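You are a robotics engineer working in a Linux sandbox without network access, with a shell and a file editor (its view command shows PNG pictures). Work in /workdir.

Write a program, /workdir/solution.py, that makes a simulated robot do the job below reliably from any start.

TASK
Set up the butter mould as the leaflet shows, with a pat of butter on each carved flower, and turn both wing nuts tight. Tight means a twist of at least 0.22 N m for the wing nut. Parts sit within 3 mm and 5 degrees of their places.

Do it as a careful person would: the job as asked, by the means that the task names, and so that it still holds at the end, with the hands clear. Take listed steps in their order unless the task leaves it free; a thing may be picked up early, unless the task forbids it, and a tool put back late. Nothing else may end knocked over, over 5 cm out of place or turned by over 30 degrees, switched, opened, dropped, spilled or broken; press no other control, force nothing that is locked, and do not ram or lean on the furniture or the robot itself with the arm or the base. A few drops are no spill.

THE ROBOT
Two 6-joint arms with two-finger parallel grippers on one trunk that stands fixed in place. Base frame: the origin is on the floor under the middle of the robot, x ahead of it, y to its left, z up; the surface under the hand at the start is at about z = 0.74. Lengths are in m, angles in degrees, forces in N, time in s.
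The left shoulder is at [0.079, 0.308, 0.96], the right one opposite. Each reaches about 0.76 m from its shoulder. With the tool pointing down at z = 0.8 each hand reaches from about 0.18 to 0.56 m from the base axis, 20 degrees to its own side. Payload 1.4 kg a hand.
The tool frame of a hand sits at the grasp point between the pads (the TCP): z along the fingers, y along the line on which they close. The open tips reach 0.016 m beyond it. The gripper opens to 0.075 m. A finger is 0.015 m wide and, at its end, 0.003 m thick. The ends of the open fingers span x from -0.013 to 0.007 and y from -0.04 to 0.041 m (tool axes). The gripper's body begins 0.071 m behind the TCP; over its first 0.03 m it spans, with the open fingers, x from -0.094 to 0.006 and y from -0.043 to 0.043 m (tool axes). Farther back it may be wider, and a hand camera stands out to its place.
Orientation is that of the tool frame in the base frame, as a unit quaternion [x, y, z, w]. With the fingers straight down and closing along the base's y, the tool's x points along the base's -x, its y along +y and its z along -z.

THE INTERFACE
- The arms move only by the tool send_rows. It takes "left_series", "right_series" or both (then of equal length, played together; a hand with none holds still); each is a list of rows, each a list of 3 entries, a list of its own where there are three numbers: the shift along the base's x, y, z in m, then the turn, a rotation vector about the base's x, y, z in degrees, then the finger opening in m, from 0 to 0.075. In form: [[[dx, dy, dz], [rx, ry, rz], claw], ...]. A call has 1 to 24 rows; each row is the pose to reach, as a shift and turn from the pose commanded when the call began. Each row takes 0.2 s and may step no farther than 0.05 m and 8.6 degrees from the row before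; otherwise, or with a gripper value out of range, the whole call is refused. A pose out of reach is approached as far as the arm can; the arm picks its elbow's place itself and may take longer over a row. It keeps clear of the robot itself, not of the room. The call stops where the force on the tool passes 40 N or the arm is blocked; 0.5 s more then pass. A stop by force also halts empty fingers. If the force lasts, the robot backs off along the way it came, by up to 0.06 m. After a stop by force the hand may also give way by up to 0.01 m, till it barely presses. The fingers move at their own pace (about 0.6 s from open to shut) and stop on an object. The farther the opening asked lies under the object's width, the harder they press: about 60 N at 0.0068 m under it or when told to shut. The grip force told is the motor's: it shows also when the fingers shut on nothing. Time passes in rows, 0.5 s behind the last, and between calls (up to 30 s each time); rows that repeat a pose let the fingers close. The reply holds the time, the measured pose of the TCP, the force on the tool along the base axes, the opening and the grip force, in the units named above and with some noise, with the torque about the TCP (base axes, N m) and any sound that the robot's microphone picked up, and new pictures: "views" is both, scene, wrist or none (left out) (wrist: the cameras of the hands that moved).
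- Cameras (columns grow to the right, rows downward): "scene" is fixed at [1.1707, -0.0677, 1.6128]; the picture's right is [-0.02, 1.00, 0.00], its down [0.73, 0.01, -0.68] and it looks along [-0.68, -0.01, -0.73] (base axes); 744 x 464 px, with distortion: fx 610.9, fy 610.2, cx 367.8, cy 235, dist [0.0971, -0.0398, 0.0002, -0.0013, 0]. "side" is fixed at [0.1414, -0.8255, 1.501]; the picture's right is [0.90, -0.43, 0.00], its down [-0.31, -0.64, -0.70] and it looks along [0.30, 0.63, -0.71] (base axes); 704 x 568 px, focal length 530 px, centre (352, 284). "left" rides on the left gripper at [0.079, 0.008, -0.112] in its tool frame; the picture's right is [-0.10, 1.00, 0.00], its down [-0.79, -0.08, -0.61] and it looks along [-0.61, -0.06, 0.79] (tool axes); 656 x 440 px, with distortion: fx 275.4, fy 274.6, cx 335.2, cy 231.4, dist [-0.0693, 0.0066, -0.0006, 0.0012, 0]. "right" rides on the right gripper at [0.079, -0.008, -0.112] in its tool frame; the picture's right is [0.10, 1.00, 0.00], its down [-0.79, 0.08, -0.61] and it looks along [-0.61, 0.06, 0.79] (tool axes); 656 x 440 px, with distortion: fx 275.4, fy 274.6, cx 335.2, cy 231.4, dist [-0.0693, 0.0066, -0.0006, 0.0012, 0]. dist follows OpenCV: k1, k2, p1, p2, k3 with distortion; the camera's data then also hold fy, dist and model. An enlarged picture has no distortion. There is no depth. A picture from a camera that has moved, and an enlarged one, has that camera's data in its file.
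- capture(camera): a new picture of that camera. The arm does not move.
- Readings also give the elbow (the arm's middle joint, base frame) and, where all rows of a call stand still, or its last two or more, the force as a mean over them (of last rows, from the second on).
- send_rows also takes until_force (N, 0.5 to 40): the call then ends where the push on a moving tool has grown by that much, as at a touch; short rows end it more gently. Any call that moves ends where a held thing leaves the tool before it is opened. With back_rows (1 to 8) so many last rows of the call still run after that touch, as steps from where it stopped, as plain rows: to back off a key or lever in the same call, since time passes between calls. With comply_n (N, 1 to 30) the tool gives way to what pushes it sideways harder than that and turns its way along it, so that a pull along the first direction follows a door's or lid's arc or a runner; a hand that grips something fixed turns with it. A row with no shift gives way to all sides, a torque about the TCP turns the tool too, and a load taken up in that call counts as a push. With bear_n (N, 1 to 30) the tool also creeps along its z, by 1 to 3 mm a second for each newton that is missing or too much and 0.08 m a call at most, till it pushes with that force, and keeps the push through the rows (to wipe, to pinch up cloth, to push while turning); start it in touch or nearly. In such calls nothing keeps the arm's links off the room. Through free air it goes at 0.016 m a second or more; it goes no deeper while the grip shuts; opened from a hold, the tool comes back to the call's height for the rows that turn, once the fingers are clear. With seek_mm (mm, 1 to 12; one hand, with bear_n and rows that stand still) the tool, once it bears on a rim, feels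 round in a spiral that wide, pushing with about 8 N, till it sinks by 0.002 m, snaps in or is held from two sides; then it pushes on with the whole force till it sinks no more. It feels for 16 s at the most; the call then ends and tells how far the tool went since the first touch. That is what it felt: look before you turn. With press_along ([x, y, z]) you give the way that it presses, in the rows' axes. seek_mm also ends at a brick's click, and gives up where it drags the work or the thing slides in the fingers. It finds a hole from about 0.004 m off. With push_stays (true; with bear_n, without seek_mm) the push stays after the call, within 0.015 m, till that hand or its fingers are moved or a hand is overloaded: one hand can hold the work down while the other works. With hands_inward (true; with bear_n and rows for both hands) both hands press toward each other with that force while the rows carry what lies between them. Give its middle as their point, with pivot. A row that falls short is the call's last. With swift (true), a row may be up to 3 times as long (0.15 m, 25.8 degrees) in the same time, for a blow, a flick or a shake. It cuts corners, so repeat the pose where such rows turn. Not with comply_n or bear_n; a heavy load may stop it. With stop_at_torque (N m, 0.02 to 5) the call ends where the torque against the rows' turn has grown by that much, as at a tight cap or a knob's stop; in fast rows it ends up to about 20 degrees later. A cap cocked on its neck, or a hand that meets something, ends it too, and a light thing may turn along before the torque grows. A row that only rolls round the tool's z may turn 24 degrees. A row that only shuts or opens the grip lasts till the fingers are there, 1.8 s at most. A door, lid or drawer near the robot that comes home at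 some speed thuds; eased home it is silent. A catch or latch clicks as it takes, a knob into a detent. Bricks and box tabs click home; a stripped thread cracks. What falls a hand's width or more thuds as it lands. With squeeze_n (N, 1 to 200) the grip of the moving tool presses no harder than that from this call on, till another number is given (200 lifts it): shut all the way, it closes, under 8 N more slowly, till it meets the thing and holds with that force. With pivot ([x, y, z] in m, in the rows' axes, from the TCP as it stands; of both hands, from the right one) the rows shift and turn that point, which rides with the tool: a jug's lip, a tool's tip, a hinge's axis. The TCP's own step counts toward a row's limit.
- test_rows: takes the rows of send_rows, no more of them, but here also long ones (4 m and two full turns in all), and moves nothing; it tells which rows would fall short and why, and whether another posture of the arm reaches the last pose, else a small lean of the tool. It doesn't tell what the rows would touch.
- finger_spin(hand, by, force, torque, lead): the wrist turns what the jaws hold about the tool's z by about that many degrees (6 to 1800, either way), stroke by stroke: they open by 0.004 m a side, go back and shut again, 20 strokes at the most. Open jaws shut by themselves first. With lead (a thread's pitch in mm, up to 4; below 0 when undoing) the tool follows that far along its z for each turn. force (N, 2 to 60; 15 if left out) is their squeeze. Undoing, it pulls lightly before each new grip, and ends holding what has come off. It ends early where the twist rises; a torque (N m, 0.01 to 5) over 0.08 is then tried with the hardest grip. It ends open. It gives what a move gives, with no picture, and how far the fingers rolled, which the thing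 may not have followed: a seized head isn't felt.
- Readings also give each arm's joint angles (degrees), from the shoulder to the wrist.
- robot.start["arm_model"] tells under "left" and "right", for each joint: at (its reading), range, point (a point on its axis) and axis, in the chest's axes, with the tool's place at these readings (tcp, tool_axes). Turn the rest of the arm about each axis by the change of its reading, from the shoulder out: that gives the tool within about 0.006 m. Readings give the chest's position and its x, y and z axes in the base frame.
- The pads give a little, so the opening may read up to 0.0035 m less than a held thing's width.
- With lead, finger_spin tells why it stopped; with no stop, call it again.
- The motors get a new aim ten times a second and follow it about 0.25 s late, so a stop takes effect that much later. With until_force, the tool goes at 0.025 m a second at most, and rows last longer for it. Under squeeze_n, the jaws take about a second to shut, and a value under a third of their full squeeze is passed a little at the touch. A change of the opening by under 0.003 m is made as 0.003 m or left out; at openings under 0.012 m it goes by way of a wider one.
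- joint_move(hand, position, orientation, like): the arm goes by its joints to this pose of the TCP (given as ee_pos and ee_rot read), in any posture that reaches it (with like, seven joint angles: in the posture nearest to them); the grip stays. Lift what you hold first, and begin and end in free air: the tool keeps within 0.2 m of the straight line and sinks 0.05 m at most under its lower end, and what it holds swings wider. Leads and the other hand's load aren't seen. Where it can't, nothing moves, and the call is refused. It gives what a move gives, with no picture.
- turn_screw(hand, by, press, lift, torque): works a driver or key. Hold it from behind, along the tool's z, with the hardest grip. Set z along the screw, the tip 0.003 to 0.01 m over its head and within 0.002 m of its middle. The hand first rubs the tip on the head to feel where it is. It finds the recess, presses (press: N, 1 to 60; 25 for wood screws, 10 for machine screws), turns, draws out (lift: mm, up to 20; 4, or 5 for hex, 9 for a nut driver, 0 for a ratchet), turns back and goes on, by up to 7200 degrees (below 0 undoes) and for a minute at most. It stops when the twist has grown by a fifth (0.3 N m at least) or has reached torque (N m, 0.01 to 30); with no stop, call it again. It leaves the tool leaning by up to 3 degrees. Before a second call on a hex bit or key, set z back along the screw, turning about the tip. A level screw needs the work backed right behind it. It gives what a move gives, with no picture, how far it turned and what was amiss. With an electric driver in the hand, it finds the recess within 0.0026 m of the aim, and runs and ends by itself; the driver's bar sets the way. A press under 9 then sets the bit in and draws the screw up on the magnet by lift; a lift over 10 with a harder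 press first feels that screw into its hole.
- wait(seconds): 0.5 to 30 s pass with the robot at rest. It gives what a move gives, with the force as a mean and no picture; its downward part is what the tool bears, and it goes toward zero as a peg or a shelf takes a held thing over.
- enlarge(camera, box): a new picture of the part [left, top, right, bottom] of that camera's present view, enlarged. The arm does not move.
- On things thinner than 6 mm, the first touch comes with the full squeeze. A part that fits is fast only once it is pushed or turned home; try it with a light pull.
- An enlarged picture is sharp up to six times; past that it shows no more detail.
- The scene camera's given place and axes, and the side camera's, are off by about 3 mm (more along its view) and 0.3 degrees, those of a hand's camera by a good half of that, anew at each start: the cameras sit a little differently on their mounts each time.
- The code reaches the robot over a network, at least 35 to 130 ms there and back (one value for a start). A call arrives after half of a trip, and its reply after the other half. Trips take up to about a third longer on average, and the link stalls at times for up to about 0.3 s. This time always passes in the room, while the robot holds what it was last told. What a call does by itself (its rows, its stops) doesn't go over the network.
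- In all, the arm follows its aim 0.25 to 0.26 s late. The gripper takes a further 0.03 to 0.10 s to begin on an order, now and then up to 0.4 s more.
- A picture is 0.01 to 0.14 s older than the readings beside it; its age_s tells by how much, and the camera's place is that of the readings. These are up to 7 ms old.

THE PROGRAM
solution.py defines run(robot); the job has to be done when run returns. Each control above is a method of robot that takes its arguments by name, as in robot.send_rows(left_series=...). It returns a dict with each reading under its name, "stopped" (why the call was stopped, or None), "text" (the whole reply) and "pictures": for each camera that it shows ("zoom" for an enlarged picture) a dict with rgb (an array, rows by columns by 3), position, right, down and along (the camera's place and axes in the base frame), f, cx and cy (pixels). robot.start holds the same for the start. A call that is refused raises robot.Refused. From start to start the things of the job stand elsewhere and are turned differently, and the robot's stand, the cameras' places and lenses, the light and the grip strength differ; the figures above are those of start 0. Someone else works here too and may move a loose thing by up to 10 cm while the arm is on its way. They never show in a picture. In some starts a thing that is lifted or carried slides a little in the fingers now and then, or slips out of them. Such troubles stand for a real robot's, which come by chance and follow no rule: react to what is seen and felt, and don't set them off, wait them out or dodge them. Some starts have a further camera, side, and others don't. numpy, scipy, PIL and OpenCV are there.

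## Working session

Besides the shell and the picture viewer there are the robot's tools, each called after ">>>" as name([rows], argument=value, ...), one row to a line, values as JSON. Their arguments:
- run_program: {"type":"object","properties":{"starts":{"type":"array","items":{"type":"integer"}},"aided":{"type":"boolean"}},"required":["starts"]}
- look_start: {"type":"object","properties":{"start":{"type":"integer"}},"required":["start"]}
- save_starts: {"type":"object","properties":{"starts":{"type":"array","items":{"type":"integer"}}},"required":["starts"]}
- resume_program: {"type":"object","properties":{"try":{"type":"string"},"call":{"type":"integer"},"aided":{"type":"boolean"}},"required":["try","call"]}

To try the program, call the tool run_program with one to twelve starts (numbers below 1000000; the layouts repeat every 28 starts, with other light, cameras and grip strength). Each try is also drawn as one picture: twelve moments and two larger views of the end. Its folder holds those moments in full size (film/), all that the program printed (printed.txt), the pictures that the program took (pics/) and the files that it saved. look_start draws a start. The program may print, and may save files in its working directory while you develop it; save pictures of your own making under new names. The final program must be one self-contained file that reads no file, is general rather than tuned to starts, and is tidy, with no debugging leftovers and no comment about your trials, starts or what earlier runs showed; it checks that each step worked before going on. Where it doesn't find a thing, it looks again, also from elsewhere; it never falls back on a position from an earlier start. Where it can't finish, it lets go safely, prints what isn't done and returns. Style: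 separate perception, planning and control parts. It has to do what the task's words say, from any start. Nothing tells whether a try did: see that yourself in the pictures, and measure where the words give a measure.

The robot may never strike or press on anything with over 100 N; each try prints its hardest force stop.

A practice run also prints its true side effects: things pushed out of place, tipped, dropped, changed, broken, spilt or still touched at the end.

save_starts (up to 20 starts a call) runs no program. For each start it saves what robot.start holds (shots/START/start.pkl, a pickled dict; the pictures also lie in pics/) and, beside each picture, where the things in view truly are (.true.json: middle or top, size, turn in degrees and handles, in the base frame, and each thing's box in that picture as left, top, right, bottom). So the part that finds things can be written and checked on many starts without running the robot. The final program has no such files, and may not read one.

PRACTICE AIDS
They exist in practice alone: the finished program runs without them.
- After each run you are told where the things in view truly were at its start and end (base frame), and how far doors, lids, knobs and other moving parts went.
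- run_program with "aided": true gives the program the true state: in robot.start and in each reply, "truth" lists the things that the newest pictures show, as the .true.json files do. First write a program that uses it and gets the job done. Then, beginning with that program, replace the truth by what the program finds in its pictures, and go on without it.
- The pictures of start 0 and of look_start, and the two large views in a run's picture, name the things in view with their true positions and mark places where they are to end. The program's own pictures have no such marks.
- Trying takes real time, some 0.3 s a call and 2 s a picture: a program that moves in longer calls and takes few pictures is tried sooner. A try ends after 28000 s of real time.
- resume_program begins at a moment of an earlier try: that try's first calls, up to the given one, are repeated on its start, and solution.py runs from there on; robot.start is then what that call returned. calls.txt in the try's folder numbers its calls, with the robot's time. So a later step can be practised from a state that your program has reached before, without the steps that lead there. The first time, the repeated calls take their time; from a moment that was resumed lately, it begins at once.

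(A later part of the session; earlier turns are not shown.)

```bash
cd /workdir; cat src/vision.py src/world.py
```

```text
from shapes import *


class View:
    """A picture with its camera. `pose` takes camera axes (right, down, along) to the base frame."""

    def __init__(self, picture):
        self.rgb = np.asarray(picture["rgb"])
        self.height, self.width = self.rgb.shape[:2]
        axes = np.column_stack([picture["right"], picture["down"], picture["along"]])
        self.pose = pose(Rotation.from_matrix(axes).as_matrix(), picture["position"])
        self.focal = np.array([picture["f"], picture.get("fy") or picture["f"]])
        self.centre = np.array([picture["cx"], picture["cy"]]) - 0.5
        dist = picture.get("dist")
        self.dist = np.zeros(5) if dist is None else np.array(dist, float)
        self.smooth = cv2.GaussianBlur(self.rgb.astype(np.float32), (0, 0), 0.7)

    def project(self, pts):
        """Pixels, depths and normalised image points of base-frame points."""
        p = (np.asarray(pts) - self.pose[:3, 3]) @ self.pose[:3, :3]
        depth = p[..., 2]
        flat = np.clip(p[..., :2] / np.maximum(depth, 0.01)[..., None], -2, 2)
        x, y = flat[..., 0], flat[..., 1]
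        k1, k2, p1, p2, k3 = self.dist
        r2 = x * x + y * y
        gain = 1 + np.minimum(r2, 3) * (k1 + np.minimum(r2, 3) * (k2 + np.minimum(r2, 3) * k3))
        bent = np.stack([x * gain + 2 * p1 * x * y + p2 * (r2 + 2 * x * x),
                         y * gain + 2 * p2 * x * y + p1 * (r2 + 2 * y * y)], -1)
        return bent * self.focal + self.centre, depth, flat

    def rays(self, pixels):
        matrix = np.array([[self.focal[0], 0, self.centre[0]], [0, self.focal[1], self.centre[1]], [0, 0, 1]])
        flat = cv2.undistortPoints(np.asarray(pixels, float).reshape(-1, 1, 2), matrix, self.dist)[:, 0]
        return np.column_stack([flat, np.ones(len(flat))]) @ self.pose[:3, :3].T

    def on_level(self, pixels, z):
        rays, eye = self.rays(pixels), self.pose[:3, 3]
        return eye + rays * ((z - eye[2]) / np.minimum(rays[:, 2], -1e-3))[:, None]

    def inside(self, pixels, margin=0):
        return ((pixels >= margin) & (pixels <= np.array([self.width, self.height]) - 1 - margin)).all(-1)

    def colours(self, pixels, image=None):
        grid = np.asarray(pixels, np.float32)
        flat = grid.reshape(-1, 2)
        count = len(flat)
        flat = np.resize(flat, (-(-max(count, 1) // 512), 512, 2)) if count else np.zeros((1, 512, 2), np.float32)
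        image = self.smooth if image is None else image
        values = cv2.remap(image, flat, None, cv2.INTER_LINEAR, borderMode=cv2.BORDER_REPLICATE)
        return values.reshape(-1, *image.shape[2:])[:count].reshape(*grid.shape[:-1], *image.shape[2:])


class Body:
    def __init__(self, shape, where):
        self.shape, self.pose = shape, where


def hand_bodies(tool, opening):
    return [Body(PALM, tool)] + [Body(f, tool @ shift(0, way * opening / 2, 0)) for f, way in zip(FINGERS, (-1, 1))]


def hidden(eye, pts, bodies, grow=0.0):
    """Which of the points have one of the bodies between them and the eye."""
    out = np.zeros(len(pts), bool)
    ways = unit(pts - eye)
    for body in bodies:
        corners = apply(body.pose, body.shape.corners)
        middle = (corners.min(0) + corners.max(0)) / 2 - eye
        radius = np.linalg.norm(corners - eye - middle, axis=1).max() + grow
        near = np.flatnonzero(~out & (middle @ middle - (ways @ middle) ** 2 < radius ** 2))
        if not len(near):
            continue
        back = inv(body.pose)
        start = apply(back, eye)
        span = apply(back, pts[near]) - start
        for planes, _ in body.shape.solids:
            gap = planes[:, :3] @ start + planes[:, 3] - grow
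            rate = span @ planes[:, :3].T
            rate[np.abs(rate) < 1e-9] = 1e-9
            t = -gap / rate
            enter = np.where(rate < 0, t, 0).max(1)
            leave = np.where(rate > 0, t, 1).min(1)
            out[near[np.maximum(enter, 0) < np.minimum(leave, 1)]] = True
    return out


def edge_points(view, body, spacing):
    """Points along the edges that face the camera, in the body's frame: point, tangent, outward way, weight, rim."""
    eye = apply(inv(body.pose), view.pose[:3, 3])
    lines = body.shape.lines
    for x, radius, low, high, weight in body.shape.rods:
        to_eye = eye[:2] - [x, 0]
        if norm(to_eye) > radius * 1.2:
            for way in (-1, 1):
                a = math.atan2(to_eye[1], to_eye[0]) + way * math.acos(radius / norm(to_eye))
                px, py = x + radius * math.cos(a), radius * math.sin(a)
                faces = [f(a + b) for b in (-0.3, 0.3) for f in (math.cos, math.sin, lambda _: 0)]
                lines = np.vstack([lines, [px, py, low, px, py, high, *faces, 0, weight]])
    a, b = lines[:, 0:3], lines[:, 3:6]
    far = np.maximum(np.linalg.norm((a + b) / 2 - eye, axis=1), 0.05)
    seen = np.linalg.norm(np.cross(b - a, unit((a + b) / 2 - eye)), axis=1) * view.focal[0] / far / spacing
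    total = np.cumsum(seen + 1e-9)
    marks = np.arange(0.5, total[-1])
    which = np.searchsorted(total, marks)
    part = (total[which] - marks) / (seen[which] + 1e-9)
    lines = lines[which]
    pts = lines[:, 0:3] + (lines[:, 3:6] - lines[:, 0:3]) * part[:, None]
    tangent, face1, face2 = unit(lines[:, 3:6] - lines[:, 0:3]), lines[:, 6:9], lines[:, 9:12]
    sight = unit(eye - pts)
    facing = np.sort(np.column_stack([(face1 * sight).sum(1), (face2 * sight).sum(1)]), axis=1)
    rim = facing[:, 0] < 0
    outward = unit(face1 + face2)
    across = unit(np.cross(tangent, sight))
    across *= np.sign((across * outward).sum(1) + 1e-9)[:, None]
    inset = (face1 + face2) / (1 + (face1 * face2).sum(1))[:, None]
    pts = pts + lines[:, 12:13] * (np.where(rim[:, None], across, outward) - inset)
    keep = (facing[:, 1] > 0.03) & (rim | (facing[:, 0] > 0.12))
    lift = inset * (lines[:, 12:13] + 0.3 * MM)
    return dict(local=pts[keep], tangent=tangent[keep], across=across[keep], lift=lift[keep], weight=lines[keep, 13],
                rim=rim[keep], line=which[keep], part=part[keep])


def visible_edges(view, body, scene, hands=(), spacing=5.0):
    """The body's edge points that this view shows, with their pixels and the pixel normals."""
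    e = edge_points(view, body, spacing)
    pts = apply(body.pose, e["local"])
    pixel, depth, _ = view.project(pts)
    keep = view.inside(pixel, 3) & (depth > 0.03)
    eye = view.pose[:3, 3]
    lifted = apply(body.pose, e["local"] + e["lift"])
    keep[keep] = ~hidden(eye, lifted[keep], [body] + [b for b in scene if b is not body])
    keep[keep] = ~hidden(eye, lifted[keep], hands, 1.5 * MM)
    e = {k: v[keep] for k, v in e.items()}
    pts, pixel = pts[keep], pixel[keep]
    along = unit(view.project(pts + e["tangent"] @ body.pose[:3, :3].T * 0.2 * MM)[0] - pixel)
    normal = along[:, ::-1] * [1, -1]
    outward = view.project(pts + e["across"] @ body.pose[:3, :3].T * 0.2 * MM)[0] - pixel
    e.update(pixel=pixel, normal=normal * np.sign((normal * outward).sum(1) + 1e-12)[:, None])
    return e


CHANNELS = np.array([[0.33, 0.34, 0.33], [1.0, 0.0, -1.0], [0.5, -1.0, 0.5]], np.float32).T


def find_edges(view, e, reach):
    """Colour steps across each edge point: their offsets along the normal (px) and their strengths."""
    steps = np.arange(-reach - 2, reach + 3, dtype=float)
    normal = e["normal"]
    grid = e["pixel"][:, None] + normal[:, None] * steps[:, None]
    side = normal[:, None, ::-1] * [1.3, -1.3]
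    profile = (view.colours(grid) + view.colours(grid + side) + view.colours(grid - side)) @ CHANNELS / 3
    change = profile[:, 2:] - profile[:, :-2]
    size = np.linalg.norm(change, axis=2)
    before, here, after = size[:, :-2], size[:, 1:-1], size[:, 2:]
    peak = (here > before) & (here >= after)
    offset = steps[2:-2] + 0.5 * (before - after) / np.minimum(before - 2 * here + after, -1e-6) * peak
    strength = here / (profile[:, 2:-2, 0] + 30)
    strength = np.clip((strength - 0.025) / (strength + 0.12), 0, 1) * peak
    return offset, strength


def pull_rows(view, pts, normal, pivot):
    """How each point's pixel moves along its normal for a shift and a turn about the pivot."""
    _, depth, flat = view.project(pts)
    g = normal * view.focal / depth[:, None]
    g = np.column_stack([g, -(g * flat).sum(1)]) @ view.pose[:3, :3].T
    return np.hstack([g, np.cross(pts - pivot, g)])


def match(offset, strength, shifted, blur):
    """Soft choice among the steps near where the model now lies: residual (px) and trust."""
    gap = offset - shifted[:, None]
    w = strength * np.exp(-0.5 * (gap / blur) ** 2)
    total = w.sum(1)
    return (w * gap).sum(1) / (total + 1e-9), total / (total + 0.08)


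class Mover:
    """A view or a body whose pose is being adjusted, by a shift and a turn about a pivot."""

    def __init__(self, thing, pivot):
        self.thing, self.first, self.pivot = thing, thing.pose.copy(), np.array(pivot)
        self.state = np.zeros(6)
        self.sign = -1 if isinstance(thing, View) else 1

    def set(self, state):
        self.state = state
        self.thing.pose = pose(exp_rot(state[3:]), self.pivot + state[:3]) @ shift(*-self.pivot) @ self.first


def spread(shifts_mm, turns_deg, rot=np.eye(3)):
    """A 6 x 6 covariance from standard deviations along the axes of rot."""
    axes = np.kron(np.eye(2), rot)
    sigma = np.concatenate([np.broadcast_to(shifts_mm, 3) * MM, np.broadcast_to(turns_deg, 3) * DEG])
    return axes @ np.diag(sigma ** 2) @ axes.T


def edge_maps(view, radius):
    """For each of 8 directions, how near each pixel is to an edge of that direction (at half size)."""
    if not hasattr(view, "maps"):
        image = view.smooth @ CHANNELS
        gx, gy = (cv2.Sobel(image, cv2.CV_32F, a, 1 - a, ksize=3) / 4 for a in (1, 0))
        xx, yy, xy = (gx * gx).sum(2), (gy * gy).sum(2), (gx * gy).sum(2)
        strength = np.sqrt(xx + yy) / (image[..., 0] + 30)
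        strength = np.clip((strength - 0.04) / (strength + 0.15), 0, 1)
        angle = np.arctan2(2 * xy, xx - yy)
        pool = np.ones((2, 2), np.uint8)
        view.maps = {0: [cv2.dilate(strength * np.clip(2 * np.cos(angle - k * np.float32(np.pi / 4)) - 1, 0, 1),
                                    pool, anchor=(0, 0))[::2, ::2] for k in range(8)]}
    if radius not in view.maps:
        disc = cv2.getStructuringElement(cv2.MORPH_ELLIPSE, (2 * (radius // 3) + 1,) * 2)
        planes = [cv2.GaussianBlur(cv2.dilate(m, disc), (0, 0), radius / 4) for m in view.maps[0]]
        view.maps[radius] = np.stack([m - 0.6 * cv2.blur(m, (4 * radius + 9,) * 2) for m in planes])
    return view.maps[radius]


def search(views, bodies, mover, cov, scene=(), hands=(), tries=1500):
    """Coarse pose by sampling the prior and narrowing down on the samples that lay edges on edges."""
    sets = []
    for view in views:
        found = [(b, visible_edges(view, b, scene, hands, 5.0)) for b in bodies]
        pts = np.vstack([apply(b.pose, e["local"]) for b, e in found])
        pick = np.linspace(0, len(pts) - 1, min(len(pts), 260)).astype(int)
        pixel, normal, weight = (np.concatenate([e[k] for _, e in found])[pick] for k in ("pixel", "normal", "weight"))
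        rows = [pull_rows(view, pts[pick], np.tile(a, (len(pick), 1)), mover.pivot) * mover.sign for a in np.eye(2)]
        bins = np.round(np.arctan2(normal[:, 1], normal[:, 0]) * 8 / np.pi).astype(int) % 8
        sets.append((view, pixel, rows, bins, weight))
    count = sum(s[4].sum() for s in sets)
    if count < 6:
        return
    rng = np.random.default_rng(0)
    root = np.linalg.cholesky(cov + np.eye(6) * 1e-12)
    reach = max(np.sqrt(np.median(((r @ root) ** 2).sum(1))) for s in sets for r in s[2] if len(r))
    draws, width = rng.normal(size=(tries, 6)) * 1.2, 0.45
    draws[0] = 0
    while True:
        radius = next((r for r in (2, 4, 8) if r >= reach * width * 0.9), 14)
        steps, score = draws @ root.T, -0.004 * (draws ** 2).sum(1)
        for view, pixel, rows, bins, weight in sets:
            maps = edge_maps(view, radius)
            u, v = (np.clip((pixel[:, k] + steps @ rows[k].T + 0.5) / 2, 0, maps.shape[2 - k] - 1).astype(int)
                    for k in (0, 1))
            score += maps[bins, v, u] @ weight / count
        best = draws[np.argsort(-score)[:30]]
        if reach * width < 1.0:
            break
        draws = np.vstack([best, np.repeat(best, 20, 0) + rng.normal(size=(600, 6)) * width])
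        width *= 0.62
    mover.set(mover.state + root @ best[0])


def fit(views, bodies, movers, cov, scene=(), hands=(), blurs=(3.0, 1.6, 1.0), spacing=5.0):
    """Adjusts the movers till the bodies' edges lie on the pictures' edges. Returns the covariance that is left."""
    slot = {id(m.thing): (m, np.arange(6 * i, 6 * i + 6)) for i, m in enumerate(movers)}
    info = prior = np.linalg.inv(cov + np.eye(len(cov)) * 1e-12)
    for blur in blurs:
        sets = []
        for view in views:
            for body in bodies:
                e = visible_edges(view, body, scene, hands, spacing)
                if len(e["pixel"]):
                    sets.append((view, body, e, *find_edges(view, e, int(3 * blur) + 1)))
        for _ in range(4):
            info, pull = prior.copy(), -prior @ np.concatenate([m.state for m in movers])
            for view, body, e, offset, strength in sets:
                pts = apply(body.pose, e["local"])
                shifted = ((view.project(pts)[0] - e["pixel"]) * e["normal"]).sum(1)
                residual, trust = match(offset, strength, shifted, blur)
                used = [slot[key] for key in (id(view), id(body)) if key in slot]
                rows = np.hstack([m.sign * pull_rows(view, pts, e["normal"], m.pivot + m.state[:3]) for m, _ in used])
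                at = np.concatenate([columns for _, columns in used])
                w = trust * e["weight"] / (blur * 1.2) ** 2
                info[np.ix_(at, at)] += rows.T @ (rows * w[:, None])
                pull[at] += rows.T @ (w * residual)
            step = np.linalg.solve(info, pull)
            for m, columns in slot.values():
                m.set(m.state + step[columns])
    return np.linalg.inv(info)


def support(view, body, scene=(), hands=()):
    """The share of the body's visible outline that lies on an edge in the picture, and how many points that is of."""
    e = visible_edges(view, body, scene, hands, 3.0)
    weight = e["weight"] * np.where(e["rim"], 1, 0.3)
    if weight.sum() < 1:
        return 0.0, 0.0
    offset, strength = find_edges(view, e, 3)
    hit = np.minimum((strength * np.exp(-0.5 * (offset / 1.0) ** 2)).max(1) / 0.3, 1)
    return float(hit @ weight / weight.sum()), float(weight.sum())
from scipy.linalg import block_diag
from vision import *
from kin import *

TABLE = 0.74


def nudged(m, twist):
    """The pose m shifted and turned in its own axes."""
    return m @ pose(exp_rot(twist[3:]), twist[:3])


def carried(rot, lever):
    """Takes a shift and turn given in the axes rot to base axes, about a point that lies `lever` further on."""
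    return np.block([[rot, np.cross(rot.T, lever).T], [np.zeros((3, 3)), rot]])


def locate_by_fingers(view, opening):
    """The pose of a hand's camera in the tool frame, from the outline of the fingers, and its covariance."""
    fingers = hand_bodies(np.eye(4), opening)[1:]
    mover = Mover(view, view.pose[:3, 3])
    prior = spread(1.6, 0.15)
    search([view], fingers, mover, prior, tries=600)
    left = fit([view], fingers, [mover], prior, blurs=(2.0, 1.2, 0.8), spacing=2.0)
    axes = np.kron(np.eye(2), view.pose[:3, :3])
    return view.pose, axes.T @ left @ axes + spread(0.2, 0.02)


class FixedCamera:
    """The scene or side camera, with the correction to its given pose."""

    def __init__(self, name, picture):
        self.name, self.pose = name, View(picture).pose
        self.prior = spread((3, 3, 6), 0.35)

    def correct(self, step):
        self.pose = nudged(self.pose, step)


class Hand:
    """Where a hand truly is: its readings, and what the pictures have shown to be wrong with them."""

    OFFSET, JOINTS, TOOL, SLACK, MOUNT = slice(0, 6), slice(0, 22), slice(22, 28), slice(28, 34), slice(34, 40)
    USUAL = np.array([0, 35, 70, 60, 0, 0]) * DEG
    PLAY = np.array([0.2, 0.12, 0.15, 0.25, 0.35, 0.35]) * DEG

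    def __init__(self, name, start):
        self.name = name
        model = start["arm_model"][name]
        self.kin = Kinematics(model, np.array(start["chest position"]))
        self.error = np.zeros(40)
        self.take_reading(start)
        view = View(start["pictures"][name])
        view.pose = inv(self.kin.frames(self.kin.from_reading(model["at"]))[2]) @ view.pose
        self.given_mount, mount_cov = locate_by_fingers(view, self.width)
        sigmas = np.array([1, 2.5, 2.5, 3, 3, 3] + [0.1, 0.15, 0.5, 1] + [1.2] * 6 + [0.7] * 6) * DEG
        self.prior = block_diag(np.diag(sigmas ** 2), spread(1.5, 0.3), self.slack_cov(), mount_cov)

    def take_reading(self, reply):
        self.reading = pose(Rotation.from_quat(reply[self.name + "_ee_rot"]).as_matrix(), reply[self.name + "_ee_pos"])
        self.joints = self.kin.from_reading(reply[self.name + "_joint angles"])
        self.width = reply[self.name + "_width"]
        self.force = np.array(reply[self.name + "_force"])
        self.torque = np.array(reply[self.name + "_ft_torque"])

    def weight_torques(self, q):
        points, axes, tool = self.kin.frames(q)
        masses = [(1.3, (points[1] + points[2]) / 2), (1.0, (points[2] + points[3]) / 2), (0.85, points[4]),
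                  (0.65, apply(tool, [-0.04, 0, -0.1]))]
        moments = [sum(m * (c - points[j]) for m, c in masses[j - 1:]) for j in range(1, 5)]
        return (np.cross(moments, -9.81 * UP) * axes[1:5]).sum(1)

    def joint_terms(self, q):
        """What a joint's error is made of: an offset, sag under weight, and a trend over its range."""
        sag = np.eye(6)[:, 1:5] * self.weight_torques(q)
        return np.hstack([np.eye(6), sag, np.diag(q - self.USUAL), np.diag((q - self.USUAL) ** 2 / 2)])

    def joint_error(self, q):
        return self.joint_terms(q) @ self.error[self.JOINTS]

    def true_tool(self, q):
        return nudged(self.kin.frames(q + self.joint_error(q))[2], self.error[self.TOOL] + self.error[self.SLACK])

    def joints_for(self, tool):
        """The joint readings at which the tool truly has this pose."""
        true = self.kin.solve(tool @ inv(nudged(np.eye(4), self.error[self.TOOL] + self.error[self.SLACK])))[0]
        return true - self.joint_error(true - self.joint_error(true - self.error[self.OFFSET]))

    @property
    def tool(self):
        return self.true_tool(self.joints) @ inv(self.kin.frames(self.joints)[2]) @ self.reading

    @property
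    def mount(self):
        return nudged(self.given_mount, self.error[self.MOUNT])

    @property
    def pose(self):
        """The pose of the hand's camera."""
        return self.tool @ self.mount

    def slack_cov(self):
        rows = np.kron(np.eye(2), self.reading[:3, :3].T) @ self.kin.jacobian(self.joints) * self.PLAY
        return rows @ rows.T + spread(0.6, 0.1)

    def tool_rows(self, point):
        """How the tool shifts at this point and turns, for each term of the error."""
        tool, rows = self.tool, np.zeros((6, len(self.error)))
        lever = point - tool[:3, 3]
        jacobian = carried(np.eye(3), lever) @ self.kin.jacobian(self.joints + self.joint_error(self.joints))
        rows[:, self.JOINTS] = jacobian @ self.joint_terms(self.joints)
        rows[:, self.TOOL] = rows[:, self.SLACK] = carried(tool[:3, :3], lever)
        return rows

    def correct(self, step):
        self.error = self.error + step

    def bodies(self):
        return hand_bodies(self.tool, self.width)


class Thing(Body):
    """A part on the table, in the mould (`base` is set) or in a hand (`holder` is set, `grip` is its pose there)."""

    def __init__(self, shape, where):
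        super().__init__(shape, where)
        self.kind = shape.name
        self.holder = self.grip = self.base = None
        self.seen = (0.0, 0.0)

    @property
    def centre(self):
        return apply(self.pose, UP * self.shape.size[2] / 2)

    def correct(self, step):
        if self.holder:
            self.grip = moved(self.grip, step[:3], step[3:])
        else:
            self.pose = moved(self.pose, step[:3], step[3:])


class World:
    """A Kalman filter over the cameras' and the arms' errors and the poses of the things."""

    def __init__(self, start):
        self.hands = {name: Hand(name, start) for name in ("left", "right")}
        self.cameras = {name: FixedCamera(name, p) for name, p in start["pictures"].items() if name not in self.hands}
        self.things, self.slots, self.cov = [], {}, np.zeros((0, 0))
        for item in (*self.hands.values(), *self.cameras.values()):
            self.reset(item, item.prior)

    def reset(self, item, cov):
        """Forgets what the filter knew of the item and gives it this covariance."""
        if item not in self.slots:
            self.slots[item] = np.arange(len(self.cov), len(self.cov) + len(cov))
            self.cov = block_diag(self.cov, cov)
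        at = self.slots[item]
        self.cov[at], self.cov[:, at] = 0, 0
        self.cov[np.ix_(at, at)] = cov

    def add(self, thing, cov):
        self.things.append(thing)
        self.reset(thing, cov)
        return thing

    def of_kind(self, kind):
        return [t for t in self.things if t.kind == kind]

    def loosen(self, thing, cov):
        """The thing may have been pushed, and with it all that is built on it."""
        rows = np.zeros((len(self.cov), 6))
        for t in self.things:
            if t is thing or t.base is thing:
                rows[self.slots[t]] = carried(np.eye(3), t.pose[:3, 3] - thing.pose[:3, 3])
        self.cov += rows @ cov @ rows.T

    def jolt(self, thing):
        """A held thing has touched something: it may have shifted between the pads, and the arm has given way."""
        at, slack = self.slots[thing], self.slots[thing.holder][Hand.SLACK]
        self.cov[np.ix_(at, at)] += spread((0.4, 0.02, 0.4), (0.05, 0.5, 0.05))
        self.cov[np.ix_(slack, slack)] += thing.holder.slack_cov()

    def take_reading(self, reply):
        for hand in self.hands.values():
            before = hand.joints
            hand.take_reading(reply)
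            travel = np.abs(hand.joints - before).max() / DEG
            keep, at = math.exp(-travel / 25), self.slots[hand][Hand.SLACK]
            hand.error[Hand.SLACK] *= keep
            self.cov[at] *= keep
            self.cov[:, at] *= keep
            self.cov[np.ix_(at, at)] += hand.slack_cov() * (1 - keep ** 2 + min(travel, 1) * 0.4 + 0.01)
        self.follow_hands()

    def follow_hands(self):
        for t in self.things:
            if t.holder:
                t.pose = t.holder.tool @ t.grip

    def rows(self, item, pivot):
        """How the item (for a hand: its camera) shifts and turns about the pivot, for each term of the state."""
        rows = np.zeros((6, len(self.cov)))
        at, lever = self.slots[item], pivot - item.pose[:3, 3]
        if isinstance(item, Hand):
            rows[:, at] = item.tool_rows(pivot)
            rows[:, at[Hand.MOUNT]] = carried(item.pose[:3, :3], lever)
        elif isinstance(item, FixedCamera):
            rows[:, at] = carried(item.pose[:3, :3], lever)
        elif item.holder:
            rows[:, self.slots[item.holder]] = item.holder.tool_rows(pivot)
            rows[:, at] = carried(item.holder.tool[:3, :3], lever)
        else:
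            rows[:, at] = carried(np.eye(3), lever)
        return rows

    def doubt(self, item, other):
        """Covariance of the item's pose relative to the other's, about the item's origin."""
        rows = self.rows(item, item.pose[:3, 3]) - self.rows(other, item.pose[:3, 3])
        return rows @ self.cov @ rows.T

    def take(self, thing, hand, grip, cov):
        thing.holder, thing.grip, thing.base = hand, grip, None
        self.reset(thing, cov)
        self.follow_hands()

    def put(self, thing, where, cov, beside=None):
        """The thing stands free at this pose, known as well as cov says, relative to `beside` if that is given."""
        thing.holder = thing.grip = None
        thing.pose = where
        self.reset(thing, cov)
        if beside:
            rows, at = self.rows(beside, where[:3, 3]), self.slots[thing]
            shared = rows @ self.cov
            self.cov[at] += shared
            self.cov[:, at] += shared.T
            self.cov[np.ix_(at, at)] += shared @ rows.T

    def observe(self, view, camera, things=None):
        """Fits the things to a picture of this camera and updates the filter. Each thing's `seen` tells how it fits."""
        view.pose = camera.pose
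        scene = self.things
        hands = {hand: hand.bodies() for hand in self.hands.values()}
        covers = sum(hands.values(), [])
        shown = []
        for t in scene if things is None else things:
            t.seen = (0.0, 0.0)
            if len(visible_edges(view, t, scene, covers)["pixel"]) >= 10:
                shown.append(t)
        if not shown:
            return
        pivot = camera.tool[:3, 3] if isinstance(camera, Hand) else view.pose[:3, 3]
        movers = [Mover(view, pivot)] + [Mover(t, t.pose[:3, 3]) for t in shown]
        rows = np.vstack([self.rows(item, m.pivot) for item, m in zip([camera] + shown, movers)])
        prior = rows @ self.cov @ rows.T + np.kron(np.eye(len(movers)), spread(0.03, 0.01))
        self.find_roughly(view, camera, movers, prior, [Mover(b, pivot) for b in hands.get(camera, [])], covers)
        left = fit([view], shown, movers, prior, scene, covers)
        for t in shown:
            t.seen = support(view, t, scene, covers)
        good = [t for t in shown if t.seen[0] > 0.55]
        if len(good) < len(shown):
            left = fit([view], good, movers, prior, scene, covers, blurs=(1.3, 1.0))
        found = np.concatenate([m.state for m in movers])
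        fitted = view.pose
        for m in movers[1:]:
            m.set(np.zeros(6))
        gain = np.linalg.solve(prior, rows @ self.cov).T
        step = gain @ found
        self.cov = self.cov - gain @ (prior - left) @ gain.T
        self.cov = (self.cov + self.cov.T) / 2
        for item, at in self.slots.items():
            item.correct(step[at])
        if isinstance(camera, Hand):
            rest = inv(camera.tool) @ fitted @ inv(camera.mount)
            camera.error[Hand.SLACK] += np.concatenate([rest[:3, 3], log_rot(rest[:3, :3])])
        self.follow_hands()

    def find_roughly(self, view, camera, movers, prior, riders, covers):
        """Brings the camera, then each thing, within the fit's reach, where the filter is less sure than that."""
        def blur(i, cov):
            pts = apply(movers[i].thing.pose, movers[i].thing.shape.corners[::3])
            pts = pts[view.project(pts)[1] > 0.03]
            rows = np.vstack([pull_rows(view, pts, np.tile(a, (len(pts), 1)), movers[i].pivot) for a in np.eye(2)])
            return math.sqrt(np.median(((rows @ cov) * rows).sum(1))) if len(pts) else 0.0

        def settle(i):
            """Takes mover i as known: the others follow as far as they are bound to it."""
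            nonlocal prior
            at = np.arange(6 * i, 6 * i + 6)
            gain = np.linalg.solve(prior[np.ix_(at, at)] + np.eye(6) * 1e-10, prior[at]).T
            step = (gain @ (movers[i].state - expected[i])).reshape(-1, 6)
            prior = prior - gain @ prior[at]
            for j in waiting:
                expected[j] += step[j]
                movers[j].set(expected[j].copy())

        def own(i):
            return prior[6 * i:6 * i + 6, 6 * i:6 * i + 6]

        expected = np.zeros((len(movers), 6))
        waiting = sorted(range(1, len(movers)), key=lambda i: -norm(movers[i].thing.shape.size))
        given = prior - prior[:, :6] @ np.linalg.solve(prior[:6, :6], prior[:6])
        steady = [i for i in waiting if movers[i].thing.holder is not camera
                  and np.trace(given[6 * i:6 * i + 3, 6 * i:6 * i + 3]) < (6 * MM) ** 2]
        if steady:
            i = max(steady, key=lambda i: norm(movers[i].thing.shape.size) / norm(movers[i].pivot - view.pose[:3, 3]))
            cov = self.doubt(movers[i].thing, camera)
            if blur(i, cov) > 2.0:
                about = carried(np.eye(3), movers[0].pivot - movers[i].pivot)
                search([view], [movers[j].thing for j in steady], movers[0], 1.5 * about @ cov @ about.T, self.things, covers)
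                for m in riders:
                    m.set(movers[0].state)
            held = [j for j in waiting if j not in steady]
            waiting, rest = held, waiting
            settle(0)
            waiting = rest
        while waiting:
            i = waiting.pop(0)
            thing = movers[i].thing
            cov = own(i) if steady else self.doubt(thing, camera)
            if blur(i, cov) > 2.5:
                search([view], [thing], movers[i], cov, self.things, covers, tries=1000)
                settle(i)
```

```bash
cd /workdir; cat src/kin.py src/planning.py
```

```text
from geom import *


class Kinematics:
    """Closed-form model of one arm. Joints: swing, shoulder, elbow, pitch, side, roll (radians)."""

    def __init__(self, model, chest):
        keep = [0, 1, 3, 4, 5, 6]
        point = np.array(model["point"])[keep] + chest
        axis = unit(np.array(model["axis"])[keep])
        at = np.array(model["at"])[keep] * DEG
        tool = pose(Rotation.from_matrix(np.array(model["tool_axes"]).T).as_matrix(), model["tcp"] + chest)
        along = tool[:3, 2]
        wrist = point[5] + along * ((point[4] - point[5]) @ along)
        self.foot = np.array([point[0][0], point[0][1], point[1][2]])
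        self.offset = norm((point[1] - point[0])[:2])
        self.upper = norm(point[2] - point[1])
        self.fore = norm(point[3] - point[2])
        self.neck = norm(wrist - point[3])
        self.wrist = apply(inv(tool), wrist) * [1, 0, 1]
        q = self.solve(tool)[0]
        natural = self.frames(q)[1]
        self.sign = np.sign((natural * axis).sum(1))
        self.zero = q - self.sign * at
        ends = np.array(model["range"])[keep] * DEG * self.sign[:, None] + self.zero[:, None]
        self.low, self.high = ends.min(1), ends.max(1)

    def solve(self, tool):
        """Joint angles for tool poses (..., 4, 4), and how far short of full stretch the arm is."""
        x, z = tool[..., :3, 0], tool[..., :3, 2]
        w = tool[..., :3, :3] @ self.wrist + tool[..., :3, 3] - self.foot
        swing = np.arctan2(w[..., 1], w[..., 0])
        c, s = np.cos(swing), np.sin(swing)
        z_out, z_side = c * z[..., 0] + s * z[..., 1], c * z[..., 1] - s * z[..., 0]
        x_out, x_side = c * x[..., 0] + s * x[..., 1], c * x[..., 1] - s * x[..., 0]
        aim = np.arctan2(z_out, z[..., 2]) % (2 * np.pi)
        side = np.arcsin(np.clip(z_side, -1, 1))
        ca, sa = np.cos(aim), np.sin(aim)
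        roll = np.arctan2(x_side * np.cos(side) - (x_out * sa + x[..., 2] * ca) * np.sin(side),
                          x_out * ca - x[..., 2] * sa)
        out = np.hypot(w[..., 0], w[..., 1]) - self.offset - self.neck * sa
        high = w[..., 2] - self.neck * ca
        span = np.hypot(out, high)
        elbow = np.arccos(np.clip((span ** 2 - self.upper ** 2 - self.fore ** 2) / (2 * self.upper * self.fore), -1, 1))
        shoulder = np.arctan2(out, high) - np.arctan2(self.fore * np.sin(elbow), self.upper + self.fore * np.cos(elbow))
        q = np.stack([swing, shoulder, elbow, aim - shoulder - elbow, side, roll], -1)
        return q, self.upper + self.fore - span

    def frames(self, q):
        """Points on the joints' axes, the axes, and the tool's pose."""
        rot = rot_z(q[0])
        points, axes = [self.foot], [UP]
        p = self.foot + rot[:, 0] * self.offset
        for angle, length in zip(q[1:4], (self.upper, self.fore, self.neck)):
            points.append(p)
            axes.append(rot[:, 1])
            rot = rot @ rot_y(angle)
            p = p + rot[:, 2] * length
        axes.append(-rot[:, 0])
        rot = rot @ rot_x(-q[4])
        axes.append(rot[:, 2])
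        rot = rot @ rot_z(q[5])
        return np.array(points + [p, p]), np.array(axes), pose(rot, p - rot @ self.wrist)

    def jacobian(self, q):
        points, axes, tool = self.frames(q)
        return np.vstack([np.cross(axes, tool[:3, 3] - points).T, axes.T])

    def from_reading(self, angles):
        return np.array(angles)[[0, 1, 3, 4, 5, 6]] * DEG * self.sign + self.zero
from world import *

# ---------------------------------------------------------------- planning

OPEN, STUD = 0.075, 0.118
PAD = np.array([-2.5, 0, 9]) * MM
TIP = np.vstack([(5, 16), FINGER_BACK[:5]]) * MM


def raised(m, height):
    return moved(m, UP * height)


def between(a, b, part):
    d, turn = pose_gap(a, b)
    return moved(a, d * part, turn * part)


def box_dots(xs, ys, zs, spacing):
    grid = np.stack(np.meshgrid(*(np.linspace(a, b, int((b - a) / spacing) + 2) for a, b in (xs, ys, zs))), -1).reshape(-1, 3)
    return grid[((grid == grid.min(0)) | (grid == grid.max(0))).any(1)]


class HandCloud:
    """Points on the gripper and its camera, in the tool frame."""

    def __init__(self):
        back = np.insert(np.vstack([(5, 16), FINGER_BACK]), 1, 0, axis=1)
        thick = np.interp(-back[:, 2], -FINGER_FRONT[:, 2], FINGER_FRONT[:, 1])
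        lines = (back, back + np.outer(thick, [0, 1, 0]), FINGER_FRONT, FINGER_FRONT * [1, 0, 1])
        finger = np.vstack([dots(line, 4)[dots(line, 4)[:, 2] > -4] for line in lines] + [dots(line, 10) for line in lines])
        body = np.vstack([box_dots((-94, 7), (-50, 50), (-105, -58), 15), box_dots((-74, -14), (-30, 30), (-190, -105), 22),
                          box_dots((74, 100), (-22, 22), (-135, -106), 15), dots([(-14, 0, -130), (74, 0, -125)], 12)])
        self.points = np.vstack([finger * [1, -1, 1], finger, body]) * MM
        self.side = np.outer(np.repeat([-0.5, 0.5, 0], [len(finger), len(finger), len(body)]), [0, 1, 0])
        self.tip = self.points[:, 2] > -5 * MM
        self.body = body * MM
        self.hull = self.at(OPEN)[ConvexHull(self.at(OPEN)).vertices]

    def at(self, opening):
        return self.points + self.side * np.asarray(opening)[..., None, None]


CLOUD = HandCloud()


def pinch(x, y, low, heading, lean):
    """The tool pose with the pads over (x, y) and the lowest point of the fingers at the height `low`."""
    rot = tool_rot(heading, lean)
    pad = rot @ PAD
    return pose(rot, (x - pad[0], y - pad[1], low + (TIP @ [math.sin(lean), math.cos(lean)]).max()))


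class Grasps:
    """The ways to hold a kind of part: tool poses in the part's frame, widths and costs."""

    def __init__(self, shape, rows):
        def spares_part(tool):
            body = apply(tool, CLOUD.body) - UP * shape.size[2] / 2
            return (np.abs(body) - shape.size / 2).max(1).min() > 6 * MM

        rows = [row for row in rows if spares_part(row[0])]
        self.tools, self.widths, self.costs = (np.array(column) for column in zip(*rows))


def flat_grasps(low, sides, leans=range(-30, 51, 10)):
    """Grasps on a pair of faces. Each side is a heading (degrees), a width and places along the faces (mm), with costs."""
    return [(pinch(*rot_z(heading * DEG)[:2, 0] * along * MM, low * MM, heading * DEG, lean * DEG), width * MM,
             cost + ((lean - 8) / 38) ** 2)
            for first, width, places in sides for heading in (first, first + 180)
            for along, cost in places for lean in leans]


def nut_grasps():
    tips = UP * 16.4 * MM
    return [(pose(rot, tips - rot @ [-1.5 * MM, 0, 10.5 * MM]), 46 * MM, abs(lean) / 200)
            for heading in (-90, 90) for lean in range(-135, 136, 15) for rot in [tool_rot(heading * DEG, lean * DEG)]]


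SHAPES = {shape.name: shape for shape in (make() for make in MAKE.values())}
GRASPS = {kind: Grasps(SHAPES[kind], rows) for kind, rows in {
    "carved plate": flat_grasps(2.5, [(0, 46, [(0, 0), (-12, 0.3), (-20, 1.2)]), (90, 66, [(0, 0.8), (-11, 1.4)])],
                                (*range(-30, 41, 10), 47)),
    "butter pat": flat_grasps(17, [(0, 44, [(0, 0)]), (90, 64, [(0, 1.2)])]),
    "pressing block": flat_grasps(13.5, [(heading, 20.4, [(0, 0.2 * (heading % 90 > 0))]) for heading in range(0, 180, 15)]),
    "long side": flat_grasps(35, [(0, 10, [(-19, 0.1), (21, 0), (-36, 0.6), (38, 0.4)])]),
    "cross board": flat_grasps(33, [(0, 10, [(-2, 0), (-7, 0.3)])]),
    "press bar": flat_grasps(2.5, [(0, 28, [(0, 0), (25, 0.3), (-25, 0.5)])]),
    "wing nut": nut_grasps()}.items()}

LYING = pose(rot_x(math.pi / 2), (0, 11.5 * MM, 9 * MM))
TIPPED = pose(rot_x(12 * DEG), UP * 2 * MM)


class Floor:
    """The table seen from above, in cells: where a part may be put down, and how high unknown things stand."""

    CELL, CORNER, SIZE = 2 * MM, np.array([-0.1, -0.9]), (550, 900)

    def __init__(self):
        self.usable = np.zeros(self.SIZE, bool)
        self.heights = np.full(self.SIZE, TABLE, np.float32)
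        self.paint(self.heights, [(x, y) for x in (-0.1, 0.125) for y in (-0.4, 0.4)], 0.91)

    @classmethod
    def cells(cls, pts):
        at = np.rint((np.asarray(pts)[..., :2] - cls.CORNER) / cls.CELL).astype(int)
        return np.clip(at[..., 0], 0, cls.SIZE[0] - 1), np.clip(at[..., 1], 0, cls.SIZE[1] - 1)

    @classmethod
    def paint(cls, image, pts, value):
        cv2.fillConvexPoly(image, cv2.convexHull(np.column_stack(cls.cells(pts)[::-1]).astype(np.int32)), float(value))


class Relief:
    """How high everything stands on each cell, grown sideways by 2, 6 and 16 mm."""

    def __init__(self, floor, bodies):
        layer = np.zeros(Floor.SIZE, np.float32)
        for pts in sorted((apply(b.pose, c) for b in bodies for _, c in b.shape.solids), key=lambda c: c[:, 2].max()):
            Floor.paint(layer, pts, pts[:, 2].max())
        self.floor, self.heights = floor, np.maximum(layer, floor.heights)
        self.grown = np.stack([cv2.dilate(self.heights, cv2.getStructuringElement(cv2.MORPH_ELLIPSE, (k, k)))
                               for k in (3, 7, 17)])

    def above(self, pts, level):
        return pts[..., 2] - self.grown[(level, *Floor.cells(pts))]

    def crowding(self, tools, openings):
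        """Cost of having the hand at these poses: infinite where it would touch, raised where it comes close."""
        pts = CLOUD.at(openings) @ tools[:, :3, :3].transpose(0, 2, 1) + tools[:, None, :3, 3]
        level, margin = np.where(CLOUD.tip, 0, 1), np.where(CLOUD.tip, -0.5 * MM, 3 * MM)
        touches = (self.above(pts, level) < margin).any(1)
        return np.where(touches, np.inf, 0.6 * (self.above(pts, level + 1) < margin).any(1))

    def room(self, reserved=()):
        """Each cell's distance from the nearest one on which nothing may be put."""
        free = (self.floor.usable & (self.heights < TABLE + 3 * MM)).astype(np.uint8)
        for pts in reserved:
            Floor.paint(free, pts, 0)
        return cv2.distanceTransform(free, cv2.DIST_L2, 5) * Floor.CELL


def squeeze_cost(value, least, easy):
    return np.where(value < least, np.inf, 2 * np.clip((easy - value) / (easy - least), 0, None) ** 2)


def reach_cost(hand, tools):
    """How hard these tool poses are for the arm: infinite out of reach or with the hand in the table."""
    q, spare = hand.kin.solve(tools)
    q = q - hand.error[Hand.OFFSET]
    room = np.minimum(q - hand.kin.low, hand.kin.high - q)[..., [0, 1, 3, 4, 5]].min(-1)
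    room = np.minimum(room, hand.kin.high[2] - q[..., 2] - 15 * DEG)
    lowest = (tools[..., 2, :3] @ CLOUD.hull.T).min(-1) + tools[..., 2, 3]
    cost = squeeze_cost(spare, 2 * MM, 45 * MM) + squeeze_cost(room, 4 * DEG, 22 * DEG)
    return np.where(lowest > TABLE - 1 * MM, cost, np.inf)


def footprint(shape, where, margin=0.0):
    half = shape.size[:2] / 2 + margin
    return apply(where, box_dots((-half[0], half[0]), (-half[1], half[1]), (0, 0), 0.012))


class Move:
    """One pick and place. `tool` is the grasp in the part's frame; `goal` is None for a place on the table."""

    def __init__(self, cost, thing, hand, tool, width, place, goal):
        self.cost, self.thing, self.hand, self.tool = cost, thing, hand, tool
        self.width, self.place, self.goal = width, place, goal


class Planner:
    REGRASP = 2.5

    def __init__(self, world, floor):
        self.world, self.floor = world, floor
        self.hands = list(world.hands.values())
        self.reserved = []

    def relief(self, *without):
        return Relief(self.floor, [t for t in self.world.things if t not in without and not t.holder])

    def spots(self, thing, relief):
        """Resting poses on free table, and their costs."""
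        room = relief.room(self.reserved)
        grid = np.mgrid[0.2:0.6:0.02, -0.6:0.6:0.02].reshape(2, -1).T
        space = room[Floor.cells(grid)] - min(norm(thing.shape.size[:2]) / 2, 0.045)
        chosen = []
        for hand in self.hands:
            cost = squeeze_cost(space, 0.012, 0.06) + ((np.linalg.norm(grid - hand.kin.foot[:2], axis=1) - 0.33) / 0.2) ** 2
            for _ in range(14):
                best = np.argmin(cost)
                if cost[best] < np.inf:
                    chosen.append((grid[best], squeeze_cost(space[best], 0.012, 0.06)))
                    cost[np.linalg.norm(grid - grid[best], axis=1) < 0.045] = np.inf
        nut = thing.kind == "wing nut"
        flat = {"wing nut": (LYING, TIPPED)}.get(thing.kind, (np.eye(4),))
        found = [(pose(rot_z(yaw * DEG), (*at, TABLE)) @ rest, cost + norm(at - thing.pose[:2, 3]))
                 for at, cost in chosen for yaw in range(0, 360 if nut else 180, 20) for rest in flat]
        found = [row for row in found if nut or room[Floor.cells(footprint(thing.shape, row[0]))].min() > 0.015]
        return np.array([p for p, _ in found]).reshape(-1, 4, 4), np.array([c for _, c in found])

    def route(self, thing, goals, goal_costs=0.0, aside=False, regrasp=True, barred=()):
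        """The first move of the cheapest way to one of the goals, by way of the table where need be or if `aside`."""
        grasps, relief = GRASPS[thing.kind], self.relief(thing)

        def reach(places, lift=0.0):
            tools = places[:, None] @ grasps.tools
            return np.array([reach_cost(hand, tools + shift(0, 0, lift) - np.eye(4)) for hand in self.hands])

        def crowding(place, slack):
            return relief.crowding(place @ grasps.tools, np.minimum(grasps.widths + slack, OPEN))

        here = reach(thing.pose[None]) + crowding(thing.pose, 16 * MM) + grasps.costs
        for hand, tool in barred:
            here[self.hands.index(hand), 0, np.abs(grasps.tools - tool).max((1, 2)) < 1e-6] = np.inf
        places, count = np.array(goals), len(goals)
        cost = np.maximum(reach(places), reach(places, 0.04)) + [crowding(p, 6 * MM) for p in places] + goal_costs
        stay = np.zeros(count)
        if regrasp and (aside or (here + cost).min() > self.REGRASP):
            spots, spot_costs = self.spots(thing, relief)
            places, cost = np.vstack([places, spots]), np.hstack([cost, reach(spots)])
            stay = np.concatenate([stay, spot_costs + self.REGRASP])
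        checked, final = set(range(count)), np.arange(len(places)) < count
        while True:
            onward = [np.where(final, 0.0, np.inf)]
            for _ in range(2):
                held = (cost + onward[-1][:, None]).min(1, keepdims=True)
                onward.append(np.where(final, 0.0, (cost + grasps.costs + held).min((0, 2)) + stay))
            total = here + cost + np.where(final & aside, np.inf, onward[2])[:, None]
            if total.min() == np.inf:
                return None
            h, p, g = np.unravel_index(np.argmin(total), total.shape)
            then = np.argmin((cost[:, p:p + 1] + grasps.costs + cost).min((0, 2)) + onward[1])
            if p < count or {p, then} <= checked:
                return Move(total.min(), thing, self.hands[h], grasps.tools[g], grasps.widths[g], places[p],
                            p if p < count else None)
            for spot in {p, then} - checked:
                cost[:, spot] += crowding(places[spot], 16 * MM)
                checked.add(spot)

    def path(self, hand, goal, opening):
        """Tool poses that lead to the goal: up, over what is in the way, and down."""
        relief, start = self.relief(), hand.tool
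        cloud = np.vstack([CLOUD.at(max(opening, hand.width))[::2]]
                          + [apply(t.grip, t.shape.rim) for t in self.world.things if t.holder is hand])
        best = (-np.inf, None)
        for tuck in (0.0, 0.12):
            for level in TABLE + np.array([0.025, 0.05, 0.08, 0.11, 0.14, 0.18]):
                ends = [raised(m, max(0.0, level - apply(m, cloud)[:, 2].min())) for m in (start, goal)]
                a, b = (hand.joints_for(m) for m in ends)
                middle = hand.true_tool((a + b) / 2)
                inward = unit((hand.kin.foot - middle[:3, 3]) * [1, 1, 0]) * tuck
                middle = moved(middle, inward + UP * max(0.0, level - apply(middle, cloud)[:, 2].min()))
                c = hand.joints_for(middle)
                steps = [np.linspace(p, q, int(np.abs(q - p).max() / (3 * DEG)) + 2) for p, q in ((a, c), (c, b))]
                gap = min(relief.above(apply(hand.true_tool(q), cloud), 2).min() for q in np.vstack(steps))
                if gap > best[0] + 2 * MM:
                    best = (gap, [ends[0], middle, ends[1]])
                if gap > 0.018:
                    return best[1]
        return best[1]

    def loose(self):
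        return [t for t in self.world.things if t.kind in ("carved plate", "pressing block", "press bar", "wing nut")]

    def lying_on(self, base, where):
        """The loose parts that would be in the way of the base at this pose."""
        def gap(thing):
            pts = apply(inv(where) @ thing.pose, thing.shape.rim)
            return (np.abs(pts[:, :2]) - base.shape.size[:2] / 2).max(1).min()

        return [t for t in self.loose() if gap(t) < 0.025]

    def site(self, base):
        """Where the base is best worked on."""
        room = self.relief(base, *self.loose()).room()
        outline = footprint(base.shape, np.eye(4))
        best = (np.inf, base.pose)
        for yaw in np.arange(30, 151, 10) * DEG:
            for x, y in np.mgrid[0.29:0.5:0.015, -0.18:0.21:0.015].reshape(2, -1).T:
                cost = ((x - 0.35) / 0.055) ** 2 + ((y - 0.01) / 0.07) ** 2 + ((yaw - math.pi / 2) / 0.4) ** 2
                if cost < best[0]:
                    where = pose(rot_z(yaw_of(base.pose) + wrap(yaw - yaw_of(base.pose), math.pi)), (x, y, TABLE))
                    cost += squeeze_cost(room[Floor.cells(apply(where, outline))].min(), 0.012, 0.05)
                    cost += sum({"wing nut": 0.1, "press bar": 1.5}.get(t.kind, 0.7) for t in self.lying_on(base, where))
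                    best = min(best, (cost, where), key=lambda row: row[0])
        return best[1]

    def carry_base(self, base, site):
        """For each hand its tool poses on a stud at both ends of the base's way, and how high the base must be lifted."""
        relief = self.relief(base)
        turns = [(heading * DEG, lean * DEG) for lean in range(0, 51, 10) for heading in range(-180, 180, 10)]
        upright = np.array([pinch(0, 0, 0.062, *turn) for turn in turns])
        headings, leans = np.array(turns).T
        best = (np.inf, None)
        for where in (site, site @ pose(rot_z(math.pi))):
            turn = wrap(yaw_of(where) - yaw_of(base.pose))
            twist = wrap(headings - headings[:, None] - turn) ** 2 + np.where(leans == leans[:, None], 0, np.inf)
            for ways in ((-1, 1), (1, -1)):
                total, tools = turn ** 2, {}
                for hand, way in zip(self.hands, ways):
                    ends = [upright + shift(*apply(m, [way * STUD, 0, 0])) - np.eye(4) for m in (base.pose, where)]
                    costs = [reach_cost(hand, e) + relief.crowding(e, np.full(len(e), 0.045))
                             + wrap(headings - math.atan2(*(e[0, :3, 3] - hand.kin.foot)[1::-1])) ** 2 for e in ends]
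                    both = costs[0][:, None] + costs[1] + twist + (leans - 0.4) ** 2
                    i, j = np.unravel_index(np.argmin(both), both.shape)
                    total, tools[hand] = total + both[i, j], (ends[0][i], ends[1][j])
                for part in (0, 0.5, 1):
                    if self.apart({hand: between(*ends, part) for hand, ends in tools.items()}) < 0.035:
                        total = np.inf
                best = min(best, (total, tools, where), key=lambda row: row[0])
        if best[1] is None:
            return None
        swept = np.vstack([footprint(base.shape, between(base.pose, best[2], part)) for part in np.linspace(0, 1, 20)])
        highest = relief.grown[(1, *Floor.cells(swept))].max() - TABLE
        return best[1], best[2], highest + 0.015 if highest > 2 * MM else 0.0

    def apart(self, tools):
        """The gap between the two arms with their tools at these poses."""
        clouds = []
        for hand, tool in tools.items():
            joints = hand.kin.frames(hand.joints_for(tool))[0]
            links = dots(joints[2:5], 0.03)
            clouds.append((np.vstack([apply(tool, CLOUD.at(OPEN)[::4]), links]), len(links)))
        (a, a_links), (b, b_links) = clouds
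        gaps = np.linalg.norm(a[:, None] - b, axis=2)
        gaps[-a_links:] -= 0.04
        gaps[:, -b_links:] -= 0.04
        return gaps.min()
```

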